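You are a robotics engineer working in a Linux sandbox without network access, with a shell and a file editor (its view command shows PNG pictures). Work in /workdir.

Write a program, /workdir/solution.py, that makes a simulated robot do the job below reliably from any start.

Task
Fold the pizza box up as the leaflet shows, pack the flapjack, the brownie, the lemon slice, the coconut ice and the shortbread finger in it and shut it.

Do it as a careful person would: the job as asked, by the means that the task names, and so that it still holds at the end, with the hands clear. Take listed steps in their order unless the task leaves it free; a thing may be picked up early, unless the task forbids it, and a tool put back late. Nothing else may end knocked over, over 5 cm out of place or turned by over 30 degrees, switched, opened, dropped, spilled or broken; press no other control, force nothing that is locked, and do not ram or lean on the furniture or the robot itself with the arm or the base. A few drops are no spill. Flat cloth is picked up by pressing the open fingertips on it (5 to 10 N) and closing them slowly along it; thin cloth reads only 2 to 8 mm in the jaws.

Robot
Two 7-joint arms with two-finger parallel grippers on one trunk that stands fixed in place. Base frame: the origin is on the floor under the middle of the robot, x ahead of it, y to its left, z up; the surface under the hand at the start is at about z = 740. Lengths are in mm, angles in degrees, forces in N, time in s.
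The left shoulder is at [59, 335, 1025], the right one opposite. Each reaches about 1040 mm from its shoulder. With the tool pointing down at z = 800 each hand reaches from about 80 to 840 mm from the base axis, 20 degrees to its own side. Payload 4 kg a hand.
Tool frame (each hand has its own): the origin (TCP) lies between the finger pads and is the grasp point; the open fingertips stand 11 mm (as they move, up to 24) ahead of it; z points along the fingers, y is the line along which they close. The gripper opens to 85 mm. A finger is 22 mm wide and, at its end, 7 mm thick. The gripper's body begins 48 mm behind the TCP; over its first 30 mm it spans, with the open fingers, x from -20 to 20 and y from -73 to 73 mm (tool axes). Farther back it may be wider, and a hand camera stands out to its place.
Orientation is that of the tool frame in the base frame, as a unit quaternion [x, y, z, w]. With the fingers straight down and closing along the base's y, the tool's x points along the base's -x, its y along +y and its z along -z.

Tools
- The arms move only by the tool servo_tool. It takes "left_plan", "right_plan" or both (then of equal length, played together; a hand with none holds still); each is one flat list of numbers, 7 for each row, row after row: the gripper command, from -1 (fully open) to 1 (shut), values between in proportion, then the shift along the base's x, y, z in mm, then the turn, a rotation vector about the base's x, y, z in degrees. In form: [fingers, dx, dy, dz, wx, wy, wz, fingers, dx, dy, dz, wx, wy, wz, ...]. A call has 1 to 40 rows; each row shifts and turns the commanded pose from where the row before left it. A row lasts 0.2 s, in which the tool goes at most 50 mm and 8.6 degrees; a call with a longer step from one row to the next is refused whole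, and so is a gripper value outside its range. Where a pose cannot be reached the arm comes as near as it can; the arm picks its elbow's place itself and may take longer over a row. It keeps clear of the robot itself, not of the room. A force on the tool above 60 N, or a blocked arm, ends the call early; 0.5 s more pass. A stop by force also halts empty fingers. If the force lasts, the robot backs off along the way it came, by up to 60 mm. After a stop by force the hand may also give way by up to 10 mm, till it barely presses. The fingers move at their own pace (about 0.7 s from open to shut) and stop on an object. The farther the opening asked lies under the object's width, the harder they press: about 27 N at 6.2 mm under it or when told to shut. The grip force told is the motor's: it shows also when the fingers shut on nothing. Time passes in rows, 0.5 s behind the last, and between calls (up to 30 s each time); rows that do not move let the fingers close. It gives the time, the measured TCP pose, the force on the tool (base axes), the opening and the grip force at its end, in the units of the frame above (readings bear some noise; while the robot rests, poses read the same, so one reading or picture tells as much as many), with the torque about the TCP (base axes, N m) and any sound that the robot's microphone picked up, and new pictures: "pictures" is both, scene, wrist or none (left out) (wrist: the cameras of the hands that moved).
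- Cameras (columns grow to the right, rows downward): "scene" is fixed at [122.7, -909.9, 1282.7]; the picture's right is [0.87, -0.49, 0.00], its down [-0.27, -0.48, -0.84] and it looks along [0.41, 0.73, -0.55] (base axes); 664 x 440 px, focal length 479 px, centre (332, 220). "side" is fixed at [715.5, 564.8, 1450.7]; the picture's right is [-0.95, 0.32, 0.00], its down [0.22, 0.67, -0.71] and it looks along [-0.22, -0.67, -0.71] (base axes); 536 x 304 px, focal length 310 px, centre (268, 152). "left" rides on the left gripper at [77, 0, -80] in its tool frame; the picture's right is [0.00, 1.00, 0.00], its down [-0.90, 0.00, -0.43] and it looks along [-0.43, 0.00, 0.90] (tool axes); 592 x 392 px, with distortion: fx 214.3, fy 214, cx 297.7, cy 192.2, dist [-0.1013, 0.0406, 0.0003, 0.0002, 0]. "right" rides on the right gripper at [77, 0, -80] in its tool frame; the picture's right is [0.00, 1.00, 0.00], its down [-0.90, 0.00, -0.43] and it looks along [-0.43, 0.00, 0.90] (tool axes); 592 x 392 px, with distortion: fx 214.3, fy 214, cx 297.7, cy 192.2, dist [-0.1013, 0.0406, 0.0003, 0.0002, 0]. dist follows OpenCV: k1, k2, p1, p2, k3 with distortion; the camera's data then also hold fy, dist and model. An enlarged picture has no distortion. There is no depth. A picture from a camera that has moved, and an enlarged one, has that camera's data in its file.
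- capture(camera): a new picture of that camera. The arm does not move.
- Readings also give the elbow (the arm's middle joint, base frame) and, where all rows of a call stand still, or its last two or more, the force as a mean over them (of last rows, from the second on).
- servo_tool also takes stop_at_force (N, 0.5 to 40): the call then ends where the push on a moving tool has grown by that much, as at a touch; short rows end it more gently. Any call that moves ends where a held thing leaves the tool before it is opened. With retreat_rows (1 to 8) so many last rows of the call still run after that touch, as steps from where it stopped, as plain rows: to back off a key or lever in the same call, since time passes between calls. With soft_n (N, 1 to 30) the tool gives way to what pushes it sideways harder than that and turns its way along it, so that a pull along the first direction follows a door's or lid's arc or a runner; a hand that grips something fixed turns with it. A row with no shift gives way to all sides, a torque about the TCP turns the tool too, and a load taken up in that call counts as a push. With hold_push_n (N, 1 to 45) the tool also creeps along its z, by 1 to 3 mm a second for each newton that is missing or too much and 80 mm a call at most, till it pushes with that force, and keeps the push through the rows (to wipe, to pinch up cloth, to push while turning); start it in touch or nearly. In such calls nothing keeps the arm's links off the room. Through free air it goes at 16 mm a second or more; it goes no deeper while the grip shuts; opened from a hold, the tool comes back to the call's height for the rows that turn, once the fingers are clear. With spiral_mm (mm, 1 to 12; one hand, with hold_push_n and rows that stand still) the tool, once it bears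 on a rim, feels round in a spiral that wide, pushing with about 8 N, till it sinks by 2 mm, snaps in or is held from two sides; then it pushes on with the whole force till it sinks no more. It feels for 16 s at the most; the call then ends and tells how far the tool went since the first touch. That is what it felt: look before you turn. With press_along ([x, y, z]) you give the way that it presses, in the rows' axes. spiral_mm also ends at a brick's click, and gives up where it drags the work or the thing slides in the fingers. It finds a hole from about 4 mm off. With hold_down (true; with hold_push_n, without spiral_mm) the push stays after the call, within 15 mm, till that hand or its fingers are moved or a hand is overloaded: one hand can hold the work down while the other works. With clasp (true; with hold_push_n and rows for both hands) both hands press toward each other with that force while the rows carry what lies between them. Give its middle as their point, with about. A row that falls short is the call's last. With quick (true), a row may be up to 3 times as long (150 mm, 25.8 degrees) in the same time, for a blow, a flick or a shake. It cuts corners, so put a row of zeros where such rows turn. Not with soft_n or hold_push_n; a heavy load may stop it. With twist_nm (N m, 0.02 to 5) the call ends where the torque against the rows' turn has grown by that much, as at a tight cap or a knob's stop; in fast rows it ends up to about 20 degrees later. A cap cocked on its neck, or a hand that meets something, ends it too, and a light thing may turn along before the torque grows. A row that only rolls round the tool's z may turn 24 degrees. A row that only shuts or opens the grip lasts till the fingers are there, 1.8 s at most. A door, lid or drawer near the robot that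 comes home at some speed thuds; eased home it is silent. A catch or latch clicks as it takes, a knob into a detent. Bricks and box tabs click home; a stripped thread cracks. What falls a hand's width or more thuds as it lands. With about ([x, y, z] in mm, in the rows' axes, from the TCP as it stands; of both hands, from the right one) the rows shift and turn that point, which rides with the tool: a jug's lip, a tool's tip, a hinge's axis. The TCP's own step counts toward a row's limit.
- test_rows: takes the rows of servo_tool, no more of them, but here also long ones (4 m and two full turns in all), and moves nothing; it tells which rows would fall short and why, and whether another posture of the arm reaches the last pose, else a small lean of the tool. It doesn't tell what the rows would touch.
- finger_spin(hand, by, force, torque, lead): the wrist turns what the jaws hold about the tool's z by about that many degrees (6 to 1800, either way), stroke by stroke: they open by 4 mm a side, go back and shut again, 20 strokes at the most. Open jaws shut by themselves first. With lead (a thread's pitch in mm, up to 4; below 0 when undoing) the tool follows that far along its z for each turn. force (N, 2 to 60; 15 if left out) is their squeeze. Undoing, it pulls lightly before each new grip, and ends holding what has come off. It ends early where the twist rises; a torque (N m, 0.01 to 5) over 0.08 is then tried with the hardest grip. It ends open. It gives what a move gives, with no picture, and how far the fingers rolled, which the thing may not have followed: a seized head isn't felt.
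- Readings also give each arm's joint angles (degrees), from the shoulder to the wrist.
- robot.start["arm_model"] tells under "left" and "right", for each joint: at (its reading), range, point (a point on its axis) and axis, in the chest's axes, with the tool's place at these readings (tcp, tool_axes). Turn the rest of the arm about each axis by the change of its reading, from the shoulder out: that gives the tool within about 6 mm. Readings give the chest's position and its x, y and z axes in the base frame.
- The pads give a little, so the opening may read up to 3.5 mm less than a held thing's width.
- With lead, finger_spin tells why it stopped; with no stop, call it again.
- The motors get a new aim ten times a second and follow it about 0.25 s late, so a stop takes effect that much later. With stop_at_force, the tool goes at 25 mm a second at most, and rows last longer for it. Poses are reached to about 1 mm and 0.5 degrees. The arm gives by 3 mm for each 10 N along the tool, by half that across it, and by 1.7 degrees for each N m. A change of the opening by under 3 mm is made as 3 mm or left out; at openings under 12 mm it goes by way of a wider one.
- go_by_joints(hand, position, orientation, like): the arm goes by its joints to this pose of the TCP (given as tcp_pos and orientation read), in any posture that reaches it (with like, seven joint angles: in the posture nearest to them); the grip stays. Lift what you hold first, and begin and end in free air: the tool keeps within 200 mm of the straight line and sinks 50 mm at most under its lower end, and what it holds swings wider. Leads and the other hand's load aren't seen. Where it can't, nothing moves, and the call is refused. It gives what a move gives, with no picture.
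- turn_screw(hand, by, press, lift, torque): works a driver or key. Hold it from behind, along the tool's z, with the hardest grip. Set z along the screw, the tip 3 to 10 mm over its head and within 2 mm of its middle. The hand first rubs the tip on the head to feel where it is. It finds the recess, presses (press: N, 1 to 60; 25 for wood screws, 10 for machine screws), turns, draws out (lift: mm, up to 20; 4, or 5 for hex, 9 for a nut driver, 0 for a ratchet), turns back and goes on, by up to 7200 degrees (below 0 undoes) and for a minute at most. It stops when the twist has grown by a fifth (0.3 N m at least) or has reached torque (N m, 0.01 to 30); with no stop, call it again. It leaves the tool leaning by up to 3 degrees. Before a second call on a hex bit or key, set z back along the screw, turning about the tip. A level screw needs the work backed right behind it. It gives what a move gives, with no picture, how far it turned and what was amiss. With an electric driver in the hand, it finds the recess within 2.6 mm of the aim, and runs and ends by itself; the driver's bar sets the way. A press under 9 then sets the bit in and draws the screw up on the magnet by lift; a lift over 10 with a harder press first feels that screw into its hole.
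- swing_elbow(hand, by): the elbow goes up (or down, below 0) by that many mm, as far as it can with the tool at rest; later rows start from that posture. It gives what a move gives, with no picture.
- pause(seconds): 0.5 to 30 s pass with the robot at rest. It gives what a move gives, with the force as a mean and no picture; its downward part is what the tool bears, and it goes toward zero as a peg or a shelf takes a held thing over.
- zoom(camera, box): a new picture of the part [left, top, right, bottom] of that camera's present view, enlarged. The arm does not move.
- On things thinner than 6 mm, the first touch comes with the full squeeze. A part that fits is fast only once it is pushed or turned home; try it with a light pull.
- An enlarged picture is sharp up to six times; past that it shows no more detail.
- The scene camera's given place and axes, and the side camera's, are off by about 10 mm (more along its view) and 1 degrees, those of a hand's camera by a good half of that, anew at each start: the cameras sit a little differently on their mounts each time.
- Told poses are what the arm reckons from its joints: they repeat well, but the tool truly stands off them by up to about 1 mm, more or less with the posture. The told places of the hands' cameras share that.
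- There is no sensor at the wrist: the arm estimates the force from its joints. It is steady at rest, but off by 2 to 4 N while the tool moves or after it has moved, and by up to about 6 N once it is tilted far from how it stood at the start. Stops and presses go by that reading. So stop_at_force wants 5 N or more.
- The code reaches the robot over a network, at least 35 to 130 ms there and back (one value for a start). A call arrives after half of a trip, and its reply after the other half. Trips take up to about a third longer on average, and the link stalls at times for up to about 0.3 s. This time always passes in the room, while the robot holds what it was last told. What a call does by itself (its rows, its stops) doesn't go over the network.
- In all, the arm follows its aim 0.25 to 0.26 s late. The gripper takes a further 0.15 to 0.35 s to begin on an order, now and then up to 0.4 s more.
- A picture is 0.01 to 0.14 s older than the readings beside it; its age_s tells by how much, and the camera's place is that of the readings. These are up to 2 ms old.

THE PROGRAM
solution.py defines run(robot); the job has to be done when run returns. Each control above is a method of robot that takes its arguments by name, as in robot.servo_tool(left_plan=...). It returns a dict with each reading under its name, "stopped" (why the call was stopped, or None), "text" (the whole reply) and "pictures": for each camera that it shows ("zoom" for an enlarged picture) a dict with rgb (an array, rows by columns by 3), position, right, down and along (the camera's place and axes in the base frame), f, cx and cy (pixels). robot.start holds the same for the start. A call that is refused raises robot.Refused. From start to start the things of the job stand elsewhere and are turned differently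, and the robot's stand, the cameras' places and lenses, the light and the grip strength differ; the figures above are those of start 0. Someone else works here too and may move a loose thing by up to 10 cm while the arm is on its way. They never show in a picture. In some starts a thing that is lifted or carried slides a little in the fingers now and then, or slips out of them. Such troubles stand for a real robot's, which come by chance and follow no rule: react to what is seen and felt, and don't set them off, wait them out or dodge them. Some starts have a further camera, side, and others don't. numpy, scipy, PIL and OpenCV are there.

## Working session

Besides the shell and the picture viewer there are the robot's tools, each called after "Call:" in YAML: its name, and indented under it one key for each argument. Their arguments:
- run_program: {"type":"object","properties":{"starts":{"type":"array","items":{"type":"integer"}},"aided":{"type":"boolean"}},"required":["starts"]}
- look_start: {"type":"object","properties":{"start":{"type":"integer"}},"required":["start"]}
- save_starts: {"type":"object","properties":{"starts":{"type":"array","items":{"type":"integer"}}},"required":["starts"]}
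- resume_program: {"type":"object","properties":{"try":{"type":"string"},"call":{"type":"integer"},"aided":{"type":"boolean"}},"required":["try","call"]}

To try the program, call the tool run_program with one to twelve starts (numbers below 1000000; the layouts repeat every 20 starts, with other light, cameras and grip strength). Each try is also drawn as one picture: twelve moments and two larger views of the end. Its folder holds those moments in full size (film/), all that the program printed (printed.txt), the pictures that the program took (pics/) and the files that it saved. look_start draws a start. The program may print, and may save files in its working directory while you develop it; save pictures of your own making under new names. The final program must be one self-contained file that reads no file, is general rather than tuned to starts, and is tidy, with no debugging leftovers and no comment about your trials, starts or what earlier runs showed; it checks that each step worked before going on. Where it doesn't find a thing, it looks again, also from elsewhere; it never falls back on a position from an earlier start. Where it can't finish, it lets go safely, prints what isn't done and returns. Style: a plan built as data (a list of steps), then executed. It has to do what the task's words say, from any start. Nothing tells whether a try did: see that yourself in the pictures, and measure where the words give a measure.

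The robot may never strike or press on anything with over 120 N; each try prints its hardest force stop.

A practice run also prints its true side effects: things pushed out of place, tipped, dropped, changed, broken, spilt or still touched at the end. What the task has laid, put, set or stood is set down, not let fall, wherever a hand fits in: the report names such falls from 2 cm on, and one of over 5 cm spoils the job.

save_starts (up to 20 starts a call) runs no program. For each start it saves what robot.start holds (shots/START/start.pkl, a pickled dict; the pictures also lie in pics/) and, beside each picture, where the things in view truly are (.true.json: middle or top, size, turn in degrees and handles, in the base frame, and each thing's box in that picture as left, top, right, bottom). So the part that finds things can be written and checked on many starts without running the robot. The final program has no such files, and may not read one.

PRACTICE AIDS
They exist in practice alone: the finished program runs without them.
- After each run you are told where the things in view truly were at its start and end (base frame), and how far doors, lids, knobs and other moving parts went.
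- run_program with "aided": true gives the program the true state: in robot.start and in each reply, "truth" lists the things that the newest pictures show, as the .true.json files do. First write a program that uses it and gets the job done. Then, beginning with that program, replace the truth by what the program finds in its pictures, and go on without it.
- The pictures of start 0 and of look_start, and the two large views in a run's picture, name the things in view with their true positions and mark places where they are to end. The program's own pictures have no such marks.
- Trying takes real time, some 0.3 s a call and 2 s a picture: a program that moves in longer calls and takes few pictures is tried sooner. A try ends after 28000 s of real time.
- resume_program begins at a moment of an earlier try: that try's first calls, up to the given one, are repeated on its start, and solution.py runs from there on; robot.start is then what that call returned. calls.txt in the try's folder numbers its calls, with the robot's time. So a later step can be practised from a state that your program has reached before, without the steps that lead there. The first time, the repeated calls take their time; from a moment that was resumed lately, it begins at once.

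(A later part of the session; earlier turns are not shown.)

```bash
cd /workdir; cat src/a_base.py src/b_box.py
```

```text
"""Fold a pizza box, pack five cakes in it and shut it.

The job is the list PLAN at the end of this file. Each step has an action and a check; a step whose
check fails is repeated. Everything is located with the two hand cameras, by fitting a hinged model
of the card to its outline against the table top.

Box frame: the origin is on the table under the middle of the base, +y points to the lid, +x to the
box's right side. The box is folded with its right side towards the robot, where flaps can hang over
the table's edge and a finger can get under them. Lengths are in mm, angles in degrees.
"""
import itertools
import re
from dataclasses import dataclass, field, replace
from typing import Callable

import cv2
import numpy as np
from scipy.optimize import linear_sum_assignment
from scipy.spatial.transform import Rotation

TABLE = 740.0
SHOULDERS = {"left": (59.0, 335.0, 1025.0), "right": (59.0, -335.0, 1025.0)}
WRIST_BACK = 309.0  # from the TCP back to the wrist's centre
REACH = (270.0, 715.0)  # of the wrist's centre from its shoulder
PLATFORM = (235.0, -500.0)  # short of this x and y, the robot's platform keeps a finger from going deep


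class Failed(Exception):
    """Something could not be done or found."""


# ---------------------------------------------------------------------------------------------
# Geometry
# ---------------------------------------------------------------------------------------------

def vec(*values):
    return np.array(values, float)


UP = vec(0, 0, 1)


def unit(v):
    v = np.asarray(v, float)
    return v / np.linalg.norm(v)


def cos(degrees):
    return np.cos(np.radians(degrees))


def sin(degrees):
    return np.sin(np.radians(degrees))


def bearing(v):
    return float(np.degrees(np.arctan2(v[1], v[0])))


def wrap(degrees, period=360):
    return (degrees + period / 2) % period - period / 2


def turn(rotation_vector):
    return Rotation.from_rotvec(rotation_vector, degrees=True).as_matrix()


def spin(degrees):
    return turn(UP * degrees)


def turn_between(first, second):
    return Rotation.from_matrix(second @ first.T).as_rotvec(degrees=True)


def steps(start, end, size=8):
    """Evenly spaced values from start to end, at most `size` apart."""
    return list(np.linspace(start, end, int(np.ceil(abs(end - start) / size)) + 1))


def tilt_towards(axis):
    """The rotation vector that brings a downward tool axis onto `axis`."""
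    normal = np.cross(-UP, axis)
    size = np.linalg.norm(normal)
    return normal / size * np.degrees(np.arctan2(size, -axis[2])) if size > 1e-9 else normal


def tool_axes(tilt, azimuth):
    """A downward tool with its camera towards `azimuth`, tilted by a rotation vector."""
    return turn(tilt) @ spin(azimuth) @ np.diag([1.0, -1.0, -1.0])


def leaning(lean_x, lean_y, azimuth):
    """A downward tool whose wrist leans by these tangents."""
    return tool_axes(tilt_towards(unit([-lean_x, -lean_y, -1])), azimuth)


def tip_length(width):
    """How far the fingertips stand ahead of the TCP at this opening."""
    return float(np.interp(width, [0, 20, 40, 60, 70, 85], [24, 23.8, 22.3, 19, 16.5, 11]))


# ---------------------------------------------------------------------------------------------
# Arms
# ---------------------------------------------------------------------------------------------

@dataclass
class Pose:
    """A waypoint of the TCP. What is None stays as it is; it takes at least `rows` rows."""
    place: np.ndarray = None
    axes: np.ndarray = None
    width: float = None
    rows: int = 1

    def shifted(self, by):
        return replace(self, place=self.place + by)

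    def slow(self, rows):
        return replace(self, rows=rows)


class Hand:
    """One arm: its commanded pose, its newest readings and its ways of moving."""

    def __init__(self, robot, name):
        self.robot, self.name = robot, name
        self.reply = robot.start
        self.width = self.read("width")
        self.holding = False
        self.sync()

    def read(self, reading):
        return np.array(self.reply[f"{self.name}_{reading}"], float)

    def sync(self):
        """Take the measured pose as the commanded one."""
        self.place = self.read("tcp_pos")
        self.axes = Rotation.from_quat(self.read("orientation")).as_matrix()

    def move(self, *path, **options):
        return move_hands({self: path}, **options)

    def grip(self, width, rows=3):
        self.move(Pose(width=width), Pose(rows=rows))

    def press(self, force, rows=4):
        """Push down with this force, and go on pushing until the hand is next moved."""
        reply = self.move(Pose(rows=rows), hold_push_n=force, hold_down=True, press_along=[0, 0, -1])
        self.holding = True
        return reply

    def let_go(self, way=(0, 0, 40), width=None):
        """End a push. The commanded pose lay inside the work, so it is read anew in free air."""
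        if self.holding:
            self.move(Pose(self.place + way, width=width, rows=3), slack=45)
            self.sync()
            self.holding = False

    def within_reach(self, pose):
        """The pose, leaned about the fingertips until the wrist is where the arm can have it."""
        axes, length = pose.axes, tip_length(pose.width)
        tip = pose.place + length * axes[:, 2]
        for _ in range(35):
            wrist = tip - (length + WRIST_BACK) * axes[:, 2]
            arm = wrist - SHOULDERS[self.name]
            beyond = np.linalg.norm(arm) - np.clip(np.linalg.norm(arm), *REACH)
            if not beyond:
                break
            axes = turn(unit(np.cross(-beyond * arm, axes[:, 2]))) @ axes
        return replace(pose, place=tip - length * axes[:, 2], axes=axes)

    def roll(self, place, axes):
        """The camera's azimuth, unwrapped so that the last joint's stop is never crossed."""
        tilt = tilt_towards(axes[:, 2])
        azimuth = bearing(turn(-tilt) @ axes[:, 0])
        shoulder = bearing(SHOULDERS[self.name] - (place - WRIST_BACK * axes[:, 2])) % 360
        first = shoulder - 14 if self.name == "left" else shoulder - 338
        return first + (azimuth - first) % 360

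    def travel(self, pose, height=130):
        """Rise to `height` over the table, cross over while turning, and come down on `pose`."""
        self.let_go()
        if (np.linalg.norm(pose.place - self.place) < 3 and np.linalg.norm(turn_between(self.axes, pose.axes)) < 1
                and pose.width == self.width):
            return
        start, end = self.place.copy(), pose.place.copy()
        start[2], end[2] = max(start[2], TABLE + height), max(end[2], TABLE + height)
        tilts = tilt_towards(self.axes[:, 2]), tilt_towards(pose.axes[:, 2])
        rolls = self.roll(start, self.axes), self.roll(end, pose.axes)
        swing = np.hypot(rolls[1] - rolls[0], np.linalg.norm(tilts[1] - tilts[0]))
        count = int(np.ceil(max(swing / 7.5, np.linalg.norm(end - start) / 44, 1)))
        path = [Pose(start)]
        for t in np.arange(1, count + 1) / count:
            axes = tool_axes(tilts[0] + (tilts[1] - tilts[0]) * t, rolls[0] + (rolls[1] - rolls[0]) * t)
            path.append(Pose(start + (end - start) * t, axes, pose.width))
        if end[2] > pose.place[2] and pose.width < self.width:
            self.move(*path)  # the arm plans a whole call for the opening that it starts with
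            path = []
        self.move(*path, pose)
        if np.linalg.norm(self.read("tcp_pos") - self.place) > 3:
            self.sync()
            self.move(pose)


def plan_rows(paths, step):
    """Rows for each hand, all in time with each other, and the waypoint that each row heads for."""
    rows, heading = {hand: [] for hand in paths}, []
    ends = {hand: Pose(hand.place, hand.axes, hand.width) for hand in paths}
    for index, poses in enumerate(zip(*paths.values())):
        legs, count = {}, 1
        for hand, pose in zip(paths, poses):
            old = ends[hand]
            new = ends[hand] = Pose(old.place if pose.place is None else pose.place,
                                    old.axes if pose.axes is None else pose.axes,
                                    old.width if pose.width is None else pose.width)
            shift, rotation = legs[hand] = new.place - old.place, turn_between(old.axes, new.axes)
            needed = max(np.linalg.norm(shift) / step, np.linalg.norm(rotation) / 8)
            count = max(count, pose.rows, int(np.ceil(needed)))
        for hand, (shift, rotation) in legs.items():
            fingers = np.clip(1 - 2 * ends[hand].width / 85, -1, 1)
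            rows[hand] += [[fingers, *(shift / count), *(rotation / count)]] * count
        heading += [index] * count
    return rows, heading, ends


def move_hands(paths, step=45, slack=25, **options):
    """Take hands along paths of equally many waypoints. Returns the last reply."""
    robot = next(iter(paths)).robot
    for _ in range(8):
        rows, heading, ends = plan_rows(paths, step)
        for first in range(0, len(heading), 40):
            plans = {f"{hand.name}_plan": np.ravel(rows[hand][first:first + 40]).tolist() for hand in paths}
            reply = robot.servo_tool(**plans, **options)
            if reply["stopped"]:
                break
        for hand, end in ends.items():
            hand.reply, hand.place, hand.axes, hand.width = reply, end.place, end.axes, end.width
            if reply["stopped"] or "hold_push_n" in options:
                hand.sync()
        if not reply["stopped"]:
            break
        if "held thing" not in reply["stopped"]:
            raise Failed(reply["stopped"])
        if options:
            return reply
        # Open fingers that come off the card count as a lost load; the way is simply taken up again.
        row = re.search(r"row (\d+)", reply["stopped"])
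        reached = heading[min(first + int(row.group(1)) - 1, len(heading) - 1)] if row else heading[-1]
        paths = {hand: [*path[reached:], ends[hand]] for hand, path in paths.items()}
    for hand, end in ends.items():
        if np.linalg.norm(hand.read("tcp_pos") - end.place) > slack:
            hand.sync()
            raise Failed(f"the {hand.name} hand fell short of its goal")
    return reply


# ---------------------------------------------------------------------------------------------
# The box
# ---------------------------------------------------------------------------------------------

CARD = 3.0  # thickness
HINGE = CARD / 2  # height of a crease that lies on the table
SIDE_X, EAR_Y, WALL_Y, LID_Y, WING_X, FLAP_Y = 91.5, 93.5, 96.5, 146.0, 86.5, 328.0
WALL, WING, FLAP = 49.0, 41.5, 41.0  # how far these reach from their creases


@dataclass(frozen=True)
class Panel:
    """A rigid part of the blank: its outline when flat, and the crease that joins it to its parent."""
    parent: str
    crease: tuple  # a point on the crease
    outward: tuple  # across the crease, into this panel
    outline: tuple


def symmetric(*half):
    return half + tuple((-x, y) for x, y in reversed(half))


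def make_panels():
    front = symmetric((94, -96.5), (94, -145))
    panels = {
        "base": Panel("", (0, 0), (0, -1), symmetric((91.5, 96.5), (91.5, -96.5))),
        "front wall": Panel("base", (0, -WALL_Y), (0, -1), front),
        "wall top": Panel("front wall", (0, -145), (0, -1), symmetric((90, -145), (90, -151.5))),
        "inner wall": Panel("wall top", (0, -151.5), (0, -1), symmetric((90, -151.5), (86.5, -199.5))),
        "back wall": Panel("base", (0, WALL_Y), (0, 1), symmetric((93, WALL_Y), (93, LID_Y))),
        "lid": Panel("back wall", (0, LID_Y), (0, 1), symmetric((88.5, LID_Y), (88.5, FLAP_Y))),
        "lid flap": Panel("lid", (0, FLAP_Y), (0, 1), symmetric((83, FLAP_Y), (72, FLAP_Y + FLAP))),
    }
    right_hand_parts = {
        "side": Panel("base", (SIDE_X, 0), (1, 0),
                      ((SIDE_X, -EAR_Y), (140.5, -EAR_Y), (140.5, EAR_Y), (SIDE_X, EAR_Y))),
        "front ear": Panel("side", (0, -EAR_Y), (0, -1),
                           ((95, -EAR_Y), (138.5, -EAR_Y), (138.5, -135), (128, -153), (95, -153))),
        "back ear": Panel("side", (0, EAR_Y), (0, 1),
                          ((95, EAR_Y), (138.5, EAR_Y), (138.5, 133), (128, 150), (95, 150))),
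        "lid wing": Panel("lid", (WING_X, 0), (1, 0),
                          ((WING_X, 151.5), (102, 156), (113, 168), (128, 196), (128, 307), (WING_X, 323))),
    }
    for (hand, sign), (name, panel) in itertools.product((("right", 1), ("left", -1)), right_hand_parts.items()):
        crease, outward, *outline = [(sign * x, y) for x, y in (panel.crease, panel.outward, *panel.outline)]
        parent = f"{hand} side" if panel.parent == "side" else panel.parent
        panels[f"{hand} {name}"] = Panel(parent, crease, outward, tuple(outline))
    return panels


PANELS = make_panels()


@dataclass
class Box:
    """Where the box is and how far its creases are bent, with a doubt (in degrees) for each.

    The angle of "base" is how far the tray is tipped up about its back crease. That of the back
    wall is taken from the table, all others from the parent panel."""
    x: float
    y: float
    yaw: float
    angles: dict = field(default_factory=lambda: dict.fromkeys(PANELS, 0.0))
    doubts: dict = field(default_factory=lambda: dict.fromkeys(PANELS, 0.0))

    def expect(self, name, angle, doubt):
        self.angles[name], self.doubts[name] = float(angle), doubt

    def rock(self, down, up):
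        """The tray and the lid rock on the crease between them: as one comes down, the other goes up."""
        self.expect(up, self.angles[down], 10)
        self.expect(down, 0, 0)

    def vector(self, *v):
        return spin(self.yaw) @ vec(*v)

    def point(self, *p):
        return vec(self.x, self.y, TABLE) + self.vector(*p)

    def local(self, point):
        return spin(-self.yaw) @ (point - self.point(0, 0, 0))

    def tip(self, point, tool, width=0, rows=1, contact=None):
        """The pose that has the fingertips' middle (or the tool point `contact`) at a point of the box frame."""
        axes = spin(self.yaw) @ tool
        contact = vec(0, 0, tip_length(width)) if contact is None else contact
        return Pose(self.point(*point) - axes @ contact, axes, width, rows)

    def frames(self):
        """For each panel the rotation and shift that take its flat outline to the base frame."""
        table = spin(self.yaw), self.point(0, 0, HINGE)
        frames = {}
        for name, panel in PANELS.items():
            axes, origin = table if name in ("base", "back wall") else frames[panel.parent]
            crease = vec(0, WALL_Y, 0) if name == "base" else vec(*panel.crease, 0)
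            bend = turn(np.cross(vec(*panel.outward, 0), UP) * self.angles[name])
            frames[name] = axes @ bend, origin + axes @ (crease - bend @ crease)
        return frames

    def outlines(self):
        """The corners of each panel in the base frame."""
        return {name: np.pad(PANELS[name].outline, ((0, 0), (0, 1))) @ axes.T + origin
                for name, (axes, origin) in self.frames().items()}

    def solids(self):
        """The corners of each panel as a slab of card."""
        return [np.vstack([np.pad(PANELS[name].outline, ((0, 0), (0, 1))) + face * UP for face in (-HINGE, HINGE)])
                @ axes.T + origin for name, (axes, origin) in self.frames().items()]

    def top(self):
        return max(corners[:, 2].max() for corners in self.outlines().values()) - TABLE

    def gaps(self, points):
        """The distance, seen from above, from the box to each of these points."""
        hulls = [cv2.convexHull(corners[:, :2].astype(np.float32)) for corners in self.outlines().values()]
        return np.array([min(-cv2.pointPolygonTest(hull, (float(x), float(y)), True) for hull in hulls)
                         for x, y, *_ in points])

    def gap(self, points):
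        return self.gaps(points).min()

    def between(self, other, share):
        return replace(self, x=self.x + share * (other.x - self.x), y=self.y + share * (other.y - self.y),
                       yaw=self.yaw + share * wrap(other.yaw - self.yaw))

    def swing(self, crease, outward, length, tool, angles, bite):
        """Poses of the shut fingers that push a flap to these angles from its outer face.

        While the flap is flatter than the fingers, its edge rides on them, `bite` behind their tip and
        pressed a little so as not to slip; from there on their tip pushes it, `bite` inside its edge."""
        crease, outward = vec(*crease), vec(*outward, 0)
        slope = np.degrees(np.arctan2(-tool[2, 2], -tool[:, 2] @ outward))

        def along(angle):
            return outward * cos(angle) + UP * sin(angle)

        poses = []
        for angle in angles:
            face = max(angle, slope)
            push = tool.T @ along(face + (96 if angle < slope + 6 else 90))
            corner = vec(9 * np.clip(12 * push[0], -1, 1), 5 * np.clip(12 * push[1], -1, 1), 22) + 2 * push
            point = crease + length * along(angle) - bite * along(face) + HINGE * along(face - 90)
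            poses.append(self.tip(point - 3 * (1 - angle / face) * outward, tool, contact=corner))
        return poses


def tip_drop(axes, width):
    """How far the lowest corner of the fingertips lies under their middle."""
    return 9 * abs(axes[2, 0]) + (width / 2 + 5) * abs(axes[2, 1])


def above_table(poses):
    """These poses, raised where a fingertip would touch the table."""
    floors = [TABLE + 2 + tip_drop(pose.axes, 0) - tip_length(0) * pose.axes[2, 2] for pose in poses]
    return [pose.shifted(UP * max(floor - pose.place[2], 0)) for pose, floor in zip(poses, floors)]


@dataclass
class Edge:
    """The table's near edge: the line x = `x` + `slope` * y."""
    x: float
    slope: float

    def inset(self, point):
        return point[0] - self.x - self.slope * point[1]


# ---------------------------------------------------------------------------------------------
# The cakes
# ---------------------------------------------------------------------------------------------

SIZES = {"flapjack": (62, 34, 19), "brownie": (44, 44, 21), "lemon slice": (58, 34, 21),
         "coconut ice": (44, 36, 20), "shortbread finger": (66, 28, 17)}


@dataclass
class Cake:
    """A block that stands on a level at height z. Its size is along its yaw, across it, and up."""
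    name: str
    size: tuple
    x: float
    y: float
    z: float
    yaw: float

    def corners(self):
        signs = np.array([(x, y, z) for z in (0, 1) for x, y in ((.5, .5), (-.5, .5), (-.5, -.5), (.5, -.5))])
        return (signs * self.size) @ spin(self.yaw).T + (self.x, self.y, self.z)
```

```bash
cd /workdir; cat src/e_job.py src/d_survey.py
```

```text
# ---------------------------------------------------------------------------------------------
# The work place
# ---------------------------------------------------------------------------------------------

@dataclass(frozen=True)
class Hold:
    """One hand pressing on a point of the box. `tool` is as for `leaning`, in the box frame."""
    hand: str
    point: tuple
    tool: tuple
    width: float
    force: float

    def way_up(self, axes):
        """The way to come and go: along the fingers where they lean over the tray, else straight."""
        return -axes[:, 2] / -axes[2, 2] if self.tool[1] < -0.8 else UP

    def pose(self, job, height):
        pose = job.box.tip(self.point, leaning(*self.tool), self.width)
        if self.width == 0:
            pose = job.hands[self.hand].within_reach(pose)
        return pose.shifted(tip_drop(pose.axes, self.width) * UP + height * self.way_up(pose.axes))


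@dataclass(frozen=True)
class Site:
    """A place for the box, square to the table's edge.

    Its middle is `inset` in from the edge, but `least_x` from the robot, and `room` from the cakes.
    The nearer the edge, the farther (by `spread`) it lies out past the right shoulder."""
    inset: float
    y: float
    least_x: float = 0
    spread: float = 0
    room: float = 15
    play: float = 5


class Job:
    """The two hands and what is known of the things on the table."""

    def __init__(self, robot):
        self.robot = robot
        self.hands = {name: Hand(robot, name) for name in SHOULDERS}
        self.left, self.right = self.hands["left"], self.hands["right"]
        self.eyes = {hand: Eye(robot, hand) for hand in self.hands.values()}
        self.box = self.edge = self.hold = None
        self.cakes = {}

    def travel(self, hand, pose, over_lid=True):
        """Go to a pose over the top of the box, or only of its tray."""
        hand.travel(pose, max(self.box.top() + 60, 115) if over_lid else 100)

    def lookout(self, hand, shift=(0, 0, 0)):
        """The pose from which a hand sees its half of the box."""
        if hand is self.left:
            point, lean = vec(17, -150, 250), -0.25
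        else:
            point, lean = vec(17, 290 if self.hold is ON_LID else 170, 250), 0.25
        point[2] = max(point[2], self.box.top() + 50)
        return hand.within_reach(self.box.tip(point + shift, leaning(0, lean, 180), 85))

    def free_hands(self):
        return [hand for hand in self.hands.values() if not hand.holding]

    def views(self):
        return [self.eyes[hand].view() for hand in self.free_hands()]

    def glance(self):
        """Locate the box from where the free hands are. Tells whether it was seen."""
        return locate_box(self.box, self.views())

    def go_to(self, poses):
        """Take hands to their poses, first the one that makes room for the other."""
        for hand in sorted(poses, key=lambda hand: (hand.place[1] - poses[hand].place[1]) * SHOULDERS[hand.name][1]):
            self.travel(hand, poses[hand])

    def look(self):
        """Locate the box from the lookouts, or failing that from around them."""
        for shift in ((0, 0, 0), (-40, 0, 40), (50, 0, 60)):
            self.go_to({hand: self.lookout(hand, shift) for hand in self.free_hands()})
            if self.glance():
                return
        raise Failed("the box is not to be seen")

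    def approach(self, *holds):
        """Bring hands down to their holds, looking on the way whether the box is still there."""
        for attempt in range(5):
            hovering = [hold.pose(self, 85) for hold in holds]
            self.go_to({self.hands[hold.hand]: pose for hold, pose in zip(holds, hovering)})
            if not self.glance() and attempt % 2 == 0:
                self.look()
            elif all(np.linalg.norm(hold.pose(self, 85).place - pose.place) < 10 for hold, pose in zip(holds, hovering)):
                move_hands({self.hands[hold.hand]: [hold.pose(self, 22).slow(3), hold.pose(self, 2).slow(3)]
                            for hold in holds})
                return
        raise Failed("the box does not stay in its place")

    def take_hold(self, hold):
        """Change to this hold on the box, or to none."""
        if self.hold and hold is not self.hold:
            self.release()
            self.look()
        if hold and hold is not self.hold:
            self.approach(hold)
            self.hold = hold
            self.hands[hold.hand].press(hold.force)
            if hold is ON_LID:
                self.box.rock("back wall", "base")
                self.look()

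    def release(self):
        hand = self.hands[self.hold.hand]
        hand.let_go(70 * self.hold.way_up(hand.axes))
        if self.hold is ON_LID:
            self.box.rock("base", "back wall")
        self.hold = None

    def past_edge(self, y):
        """The x in the box frame at which a finger, at this y, hangs just clear of the table's edge."""
        return self.edge.inset(self.box.point(0, y, 0)) + 25

    def box_at(self, site):
        """The box as it would stand at a site, or as near to the right of it as the cakes allow."""
        cakes = [cake.corners()[:4] for cake in self.cakes.values() if not self.is_packed(cake)]
        wanted = site.y + site.spread * (self.edge.x - 320)
        for y in np.arange(wanted, wanted - 150, -10):
            x = max(self.edge.x + self.edge.slope * y + site.inset, site.least_x)
            goal = replace(self.box, x=x, y=y, yaw=180 - bearing((1, self.edge.slope)))
            on_the_way = [self.box.between(goal, share) for share in np.linspace(0.1, 1, 10)]
            if all(goal.gap(cake) >= site.room and box.gap(cake) >= min(12, self.box.gap(cake) - 1)
                   for cake in cakes for box in on_the_way):
                return goal
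        raise Failed("the cakes leave no room for the box")

    def is_packed(self, cake):
        corners = np.array([self.box.local(corner) for corner in cake.corners()])
        return bool(np.all(np.abs(corners[:, :2] - (0, 2)) < 80))

    def withdraw(self):
        """Let go of everything and lift the hands clear."""
        for hand in sorted(self.hands.values(), key=lambda hand: hand.holding):
            try:
                if self.hold and self.hold.hand == hand.name:
                    self.release()
                hand.let_go()
                hand.sync()
                hand.move(Pose(hand.place + UP * max(TABLE + 250 - hand.place[2], 0)), slack=250)
            except (Failed, self.robot.Refused) as trouble:
                print(f"The {hand.name} hand could not withdraw: {trouble}.")


# ---------------------------------------------------------------------------------------------
# Finding things
# ---------------------------------------------------------------------------------------------

POSTURE = [-15, 28, -45, 85, 20, 75, 55]  # joint angles from which either arm reaches all over the box


def find_blank(job):
    """Bring both arms into their working posture, high over the table, and look for the blank."""
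    for x, y, z in ((0, 0, 0), (-40, -60, 50), (40, 60, 50)):
        for hand, place, azimuth in ((job.left, (470, 60, 1030), 270), (job.right, (450, -330, 1030), 90)):
            orientation = Rotation.from_matrix(leaning(0, 0, azimuth)).as_quat().tolist()
            position = np.add(place, (x, y, z)).tolist()
            hand.reply = job.robot.go_by_joints(hand=hand.name, position=position, orientation=orientation, like=POSTURE)
            hand.sync()
        views, job.box = job.views(), Box(460, -220, 175)
        search_box(job.box, views, 200, 50)
        if fit_box(replace(job.box), views, list(job.eyes.values()), (12, 9, 6, 4))[0] > 80:
            return True
    return False


def calibrate(job):
    """Work out from the flat blank, seen two ways round, how the cameras truly sit. Then find the table's edge."""
    box, views = job.box, []
    across = {hand: hand.within_reach(box.tip((0, y, 230), leaning(0, y / 1500, azimuth), 85))
              for hand, y, azimuth in ((job.left, -150, 90), (job.right, 170, 270))}
    for poses in (across, {hand: job.lookout(hand) for hand in across}):
        job.go_to(poses)
        views += job.views()
    search_box(box, views[2:], 130, 35)
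    count, share = fit_box(box, views, list(job.eyes.values()), (12, 9, 9, 6, 4, 3, 3))
    job.edge = locate_edge(views, box.y)
    return bool(count > 400 and share > 0.92)


def count_cakes(job):
    """Look over the left part of the table, from ever more places, until all the cakes are found."""
    hand, views = job.left, []
    for inset, y, azimuth in ((190, job.box.y + 160, 360), (170, 40, 270), (190, 90, 360), (100, 120, 300), (260, -20, 320)):
        job.travel(hand, hand.within_reach(Pose(vec(job.edge.x + inset, y, 1020), leaning(0, 0, azimuth), 85)))
        views.append(job.eyes[hand].view())
        if len(views) > 2 and len(cakes := find_cakes(views, job.edge)) == len(SIZES):
            job.cakes = cakes
            return
    raise Failed("not all of the cakes are to be seen")


def spot_cake(job, name):
    """Find a cake near where it should be, from where the left hand is. Tells whether it was there."""
    cake = job.cakes[name]
    cake.z = TABLE + CARD * (job.box.gap([(cake.x, cake.y)]) < 0)
    seen, misfit = fit_cake(cake, [job.eyes[job.left].view()], 20, 20)
    if misfit > WORST_MISFIT:
        return False
    job.cakes[name] = seen
    return bool(np.hypot(seen.x - cake.x, seen.y - cake.y) < 12 and abs(wrap(seen.yaw - cake.yaw)) < 12)
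```

```bash
cd /workdir; cat src/f_fold.py
```

```text
# ---------------------------------------------------------------------------------------------
# Folding. A crease springs back to about half of its bend, and to a little more if it is held.
# ---------------------------------------------------------------------------------------------

BY_RIGHT = Hold("right", (-10, 45, CARD), (0, 0.3, 270), 60, 32)
BY_LEFT = Hold("left", (0, -45, CARD), (0, -0.25, 90), 56, 32)
ON_FAR_CORNER = Hold("right", (-111, 130, CARD), (-0.1, 0, 180), 76, 32)
ON_LID = Hold("left", (-5, 215, CARD), (0, -0.9, 90), 36, 30)
ON_FRONT_WALL = Hold("left", (0, -97, 52), (0, -0.6, 90), 0, 12)
ROUND_FRONT_WALL = Hold("left", (0, -93, 34), (0, 0, 180), 40, 0)


@dataclass(frozen=True)
class Push:
    """The hand that pushes a flap up, the point of the crease where it does so, and how it leans."""
    hand: str
    crease: tuple
    length: float
    tool: tuple

    def axes(self, job, outward):
        """The tool's axes in the box frame, such that the hand can get to the flap's edge."""
        rim = vec(*self.crease, 0) + self.length * vec(*outward, 0)
        return spin(-job.box.yaw) @ job.hands[self.hand].within_reach(job.box.tip(rim, leaning(*self.tool))).axes


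PUSHES = {
    "right side": Push("left", (SIDE_X, -55), WALL, (0.4, -0.3, 90)),
    "left side": Push("right", (-SIDE_X, 55), WALL, (-0.5, 0.2, 330)),
    "right lid wing": Push("right", (WING_X, 275), WING, (0.4, 0.5, 270)),
    "left lid wing": Push("right", (-WING_X, 270), WING, (-0.5, 0.2, 270)),
    "lid flap": Push("right", (70, FLAP_Y), FLAP, (0, 0.6, 180)),
}


def is_at(box, goal, play):
    off = goal.local(box.point(0, 0, 0))
    return bool(abs(off[0]) < play and abs(off[1]) < 3 * play and abs(wrap(goal.yaw - box.yaw)) < play / 3)


def over_edge(path, outward):
    """This path, which starts under an overhanging flap, with the way down past the flap's edge."""
    x, y, _ = path[0].place + tip_length(0) * path[0].axes[:, 2]
    cramped = x < PLATFORM[0] and y > PLATFORM[1]
    if cramped:
        path = [pose.shifted(pose.axes[:, 2] * min((TABLE - 12 - pose.place[2]) / pose.axes[2, 2] - tip_length(0), 0))
                for pose in path]
    beside = path[0].shifted(outward * (11 if cramped else 17))
    return [beside.shifted(-30 * beside.axes[:, 2]), beside.slow(2), *path]


def drag(job, site):
    """Drag the open blank to a site, with one finger pressing on its base and one on its lid."""
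    box, goal = job.box, job.box_at(site)
    if is_at(box, goal, site.play):
        return True
    on_lid = next((y for y in (270, 230, 190) if job.edge.inset(box.point(0, y, 0)) > 30), 150)
    job.approach(Hold("left", (0, -30, CARD), (0, -0.2, 180), 0, 10),
                 Hold("right", (0, on_lid, CARD), (0, 0.2, 180), 0, 10))
    pushing = dict(hold_push_n=10, hold_down=True, press_along=[0, 0, -1])
    move_hands({hand: [Pose(rows=4)] for hand in job.free_hands()}, **pushing)
    # The fingers slip a little, and the arms' give is taken out by a last run along the edge.
    end = box.between(goal, 1.08)
    stages = [box.between(replace(end, y=end.y - 30), share) for share in np.linspace(0.25, 1, 4)] + [replace(end, y=end.y + 6)]
    paths = {}
    for hand in job.free_hands():
        hand.holding, tip = True, hand.place + tip_length(0) * hand.axes[:, 2]
        paths[hand] = [Pose(hand.place + stage.point(*box.local(tip)) - tip) for stage in stages]
    move_hands(paths, step=25, **pushing)
    for hand in paths:
        hand.let_go(70 * UP)
    box.x, box.y, box.yaw = goal.x, goal.y, goal.yaw
    job.look()
    return is_at(box, goal, 1.3 * site.play)


def slide(job, site):
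    """Slide the locked tray to a site by its front wall."""
    box, goal, hand = job.box, job.box_at(site), job.left
    if is_at(box, goal, site.play):
        return True
    job.approach(ROUND_FRONT_WALL)
    hand.grip(0, rows=5)
    grip = box.local(hand.place), spin(-box.yaw) @ hand.axes
    hand.move(Pose(goal.point(*grip[0]), spin(goal.yaw) @ grip[1]), step=25)
    hand.grip(ROUND_FRONT_WALL.width)
    hand.move(Pose(hand.place + 70 * UP))
    box.x, box.y, box.yaw = goal.x, goal.y, goal.yaw
    job.look()
    return is_at(box, goal, 1.3 * site.play)


def break_far_creases(job):
    """Tip the blank up by its raised side, against its held far flaps, so that these come to stand off the table."""
    box, hand, tool = job.box, job.left, leaning(0, -0.3, 90)

    def jaws(tipped, width=0, out=0, rows=1):
        return box.tip((2 * SIDE_X * cos(tipped) - SIDE_X + out, -10, 24 + 2 * SIDE_X * sin(tipped)), tool, width, rows)

    job.travel(hand, jaws(0, 66, WALL / 2 * cos(box.angles["right side"])))
    hand.move(jaws(0, rows=6), Pose(rows=3))
    hand.move(*map(jaws, steps(0, 62, 6)), Pose(rows=10), *map(jaws, steps(62, 26, 6)))
    hand.move(jaws(24, 66, 8, rows=5), Pose(rows=2))
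    hand.move(Pose(hand.place + box.vector(10, -20, 60)))
    job.release()
    box.expect("right side", box.angles["right side"], 15)
    box.expect("left side", 22, 10)
    box.expect("left lid wing", 20, 10)


def fold_flap(job, name, peak, seconds):
    """Get a finger behind a flap, push it over to `peak` and hold it there."""
    box, push = job.box, PUSHES[name]
    if name == "lid flap":
        push = replace(push, crease=(np.clip(job.past_edge(FLAP_Y + FLAP), 66, 78), FLAP_Y))
    hand, outward = job.hands[push.hand], PANELS[name].outward
    tool = push.axes(job, outward)

    def swing(angles, bite):
        return box.swing((*push.crease, HINGE), outward, push.length, tool, angles, bite)

    rest = box.angles[name]
    over_the_edge = not name.startswith("left")
    start = max(rest - 20, -6 if over_the_edge else 22)
    path = swing(steps(start, peak), 0.4 * push.length if rest < 35 else 0.27 * push.length)
    path = path if over_the_edge else above_table(path)
    away = box.vector(*outward, 0)
    first, *way = over_edge(path, away) if over_the_edge and rest < 35 else [path[0].shifted(18 * away), *path]
    job.travel(hand, first)
    hand.move(*way, path[-1].shifted(-6 * UP if name.endswith("side") and peak > 140 else 0).slow(2))
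    job.robot.pause(seconds=seconds)
    rest = max(rest, (0.5 if seconds < 5 else 0.59) * peak)
    back = swing(steps(peak, max(rest - 25, 50)), 0.27 * push.length)
    hand.move(*back, back[-1].shifted(15 * away + 60 * UP))
    box.expect(name, rest, 15)


def fold_ears(job, end, peak, seconds):
    """Sweep the two ears at one end of the sides inwards."""
    box = job.box
    hand, tool = (job.right, leaning(0, 0.3, 270)) if end == "back" else (job.left, leaning(0, -0.2, 120))
    for side in ("left", "right"):
        name, stand = f"{side} {end} ear", box.angles[f"{side} side"]
        across, straight = vec(*PANELS[f"{side} side"].outward, 0), vec(*PANELS[name].outward, 0)
        inward = UP * cos(stand) - across * sin(stand)
        crease = SIDE_X * across + EAR_Y * straight + 22 * (across * cos(stand) + UP * sin(stand))
        again = box.angles[name] > 45
        path = []
        for angle in steps(55, peak, 14) if again else [-60, *steps(-30, peak, 14)]:
            point = crease + 40 * (straight * cos(angle) + inward * sin(angle))
            point += 11 * (straight * sin(angle) - inward * cos(angle))
            path.append(hand.within_reach(box.tip((*point[:2], 20 if again else 15), tool)))
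        job.travel(hand, path[0])
        hand.move(*path, path[-1].slow(5 * seconds))
        hand.move(*path[:-7:-1], path[-6].shifted(70 * UP))
        box.expect(name, 0.58 * peak, 15)


def raise_front_wall(job):
    """Lift the front panels where they overhang the table, and push them over towards the base."""
    box, tool = job.box, leaning(0, -0.6, 180)
    lift = box.swing((job.past_edge(-190), -WALL_Y, HINGE), (0, -1), 101, tool, [-3, *steps(0, 56, 7)], 20)
    push = [box.tip(point, tool, rows=2) for point in (
        (72, -130, 66), (71, -112, 80), (70, -98, 86), (70, -80, 84), (70, -66, 72), (70, -61, 60))]
    job.travel(job.left, lift[0].shifted(box.vector(0, -20, 0)))
    job.left.move(*lift, *push, push[-1].slow(2))
    job.left.move(push[4], push[3], box.tip((70, -110, 88), tool, rows=2), box.tip((70, -160, 85), tool, rows=2))
    box.expect("front wall", 45, 15)
    box.expect("wall top", 35, 25)
    box.expect("inner wall", 20, 20)


def roll_inner_wall(job):
    """Roll the inner wall down with open jaws astride the wall, then press its tabs into their slots.

    The outer finger props the front wall. The inner one stays close to the wall's top, so that the
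    top crease bends first, and carries no load downwards while the tabs brush over the base."""
    box, hand = job.box, job.left

    def jaws(outer, inner, rows=3):
        outer, inner = vec(0, *outer), vec(0, *inner)
        _, ahead, up = inner - outer
        return box.tip((outer + inner) / 2, leaning(0, -up / ahead, 180), np.hypot(ahead, up), rows)

    job.travel(hand, jaws((-190, 42), (-164, 73)))
    hand.move(jaws((-130, 42), (-104, 73)), jaws((-99, 40), (-73, 71)))
    for height, inner in ((22, (-73, 52)), (22, (-67, 44)), (21, (-68, 36)), (20, (-72, 30)), (18, (-76, 26)),
                          (12, (-70, 18)), (8, (-63, 10)), (9, (-73, 10)), (10, (-81, 11))):
        hand.move(jaws((-99, height), inner))
    hand.move(replace(jaws((-98, 12), (-88.5, 12), 6), width=0))
    hand.grip(40)
    hand.move(Pose(hand.place + 70 * UP))
    tool = leaning(0, -0.2, 180)
    hand.move(box.tip((0, -93, 80), tool, rows=4), box.tip((0, -93, 56), tool, rows=2))
    clicks = hand.press(18, rows=12)["text"].count("click")
    hand.let_go()
    for name in ("front wall", "wall top", "inner wall"):
        box.expect(name, 90, 3 if clicks else 30)
    for name in ("left side", "right side", "left front ear", "right front ear"):
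        box.expect(name, 90, 3 if clicks else 10)


def raise_back_wall(job):
    """Stand the back wall and the lid up by the wing that overhangs the table."""
    box = job.box
    path = box.swing((105, WALL_Y, HINGE), (0, 1), 218, leaning(0, 0.6, 180), [-2, *steps(0, 98, 6)], 22)
    job.travel(job.right, path[0].shifted(box.vector(0, 25, 0)))
    job.right.move(*path, path[-1].slow(5))
    job.right.move(*path[:3:-1], path[4].shifted(box.vector(0, 50, 0)))
    box.expect("back wall", 25, 15)
    box.expect("lid", 3, 8)


def astride_wing(box, side, angle, lid_x, wing_x, depth, off=0):
    """Open jaws with one finger on the lid's back and one on a wing's, for the lid at `angle` to the table."""
    across = vec(*PANELS[f"{side} lid wing"].outward, 0)
    along, back = vec(0, cos(angle), sin(angle)), vec(0, sin(angle), -cos(angle))
    middle = vec(0, WALL_Y, WALL + 2) + 135 * along + off * back
    on_lid, on_wing = middle + lid_x * across + HINGE * back, middle + wing_x * across - depth * back
    closing = unit(on_wing - on_lid)
    normal = np.cross(closing, along)
    normal *= np.sign(normal @ back)
    handy = 0.15 * across + vec(0, -0.45 if side == "right" else -0.15, 1)
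    share = max(normal @ handy / np.hypot(normal @ handy, along @ handy), 0.42)
    wrist = share * normal + np.sqrt(1 - share ** 2) * along
    camera = np.cross(wrist, closing)
    camera *= np.sign(camera @ normal)
    tool = np.column_stack([camera, np.cross(-wrist, camera), -wrist])
    return box.tip((on_lid + on_wing) / 2 + 11 * camera, tool, np.linalg.norm(on_wing - on_lid), 2)


def shut_lid(job):
    """Swing the lid over, and squeeze its wings in while they enter. Their spring then holds it shut."""
    box, left, right, tool = job.box, job.left, job.right, leaning(0, 0.7, 180)
    lift = above_table(box.swing((-60, WALL_Y, HINGE), (0, 1), 232, tool, [8, *steps(14, 90, 6)], 25))
    lift += box.swing((-60, WALL_Y, WALL + HINGE), (0, 1), 182, tool, steps(96, 116, 6), 35)
    job.travel(right, lift[0].shifted(box.vector(0, 45, 0)))
    right.move(*lift)
    right.move(astride_wing(box, "left", 116, 68, 104, 12))
    left.let_go(box.vector(0, -20, 45))
    job.hold = None
    beside = astride_wing(box, "right", 116, 68, 104, 12, off=35)
    left.move(box.tip((120, -130, 150), leaning(0.2, -0.5, 60)), beside.shifted(box.vector(70, -30, 20)), beside,
              astride_wing(box, "right", 116, 68, 104, 12))
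    sweep = [(117, 66, 96, 18), (118, 63, 89, 21), *((angle, 60, 84, 22) for angle in steps(120, 150, 6)),
             (154, 66, 100, 14), *((angle, 66, 102, 14) for angle in (162, 170, 176, 182, 182))]
    move_hands({left: [astride_wing(box, "right", *stage) for stage in sweep],
                right: [astride_wing(box, "left", *stage) for stage in sweep]})
    move_hands({hand: [Pose(hand.place + 80 * UP)] for hand in (left, right)})
    job.robot.pause(seconds=3)
    box.expect("back wall", 90, 10)
    box.expect("lid", 90, 20)
    for name in ("left lid wing", "right lid wing", "lid flap"):
        box.expect(name, 90, 5)
```

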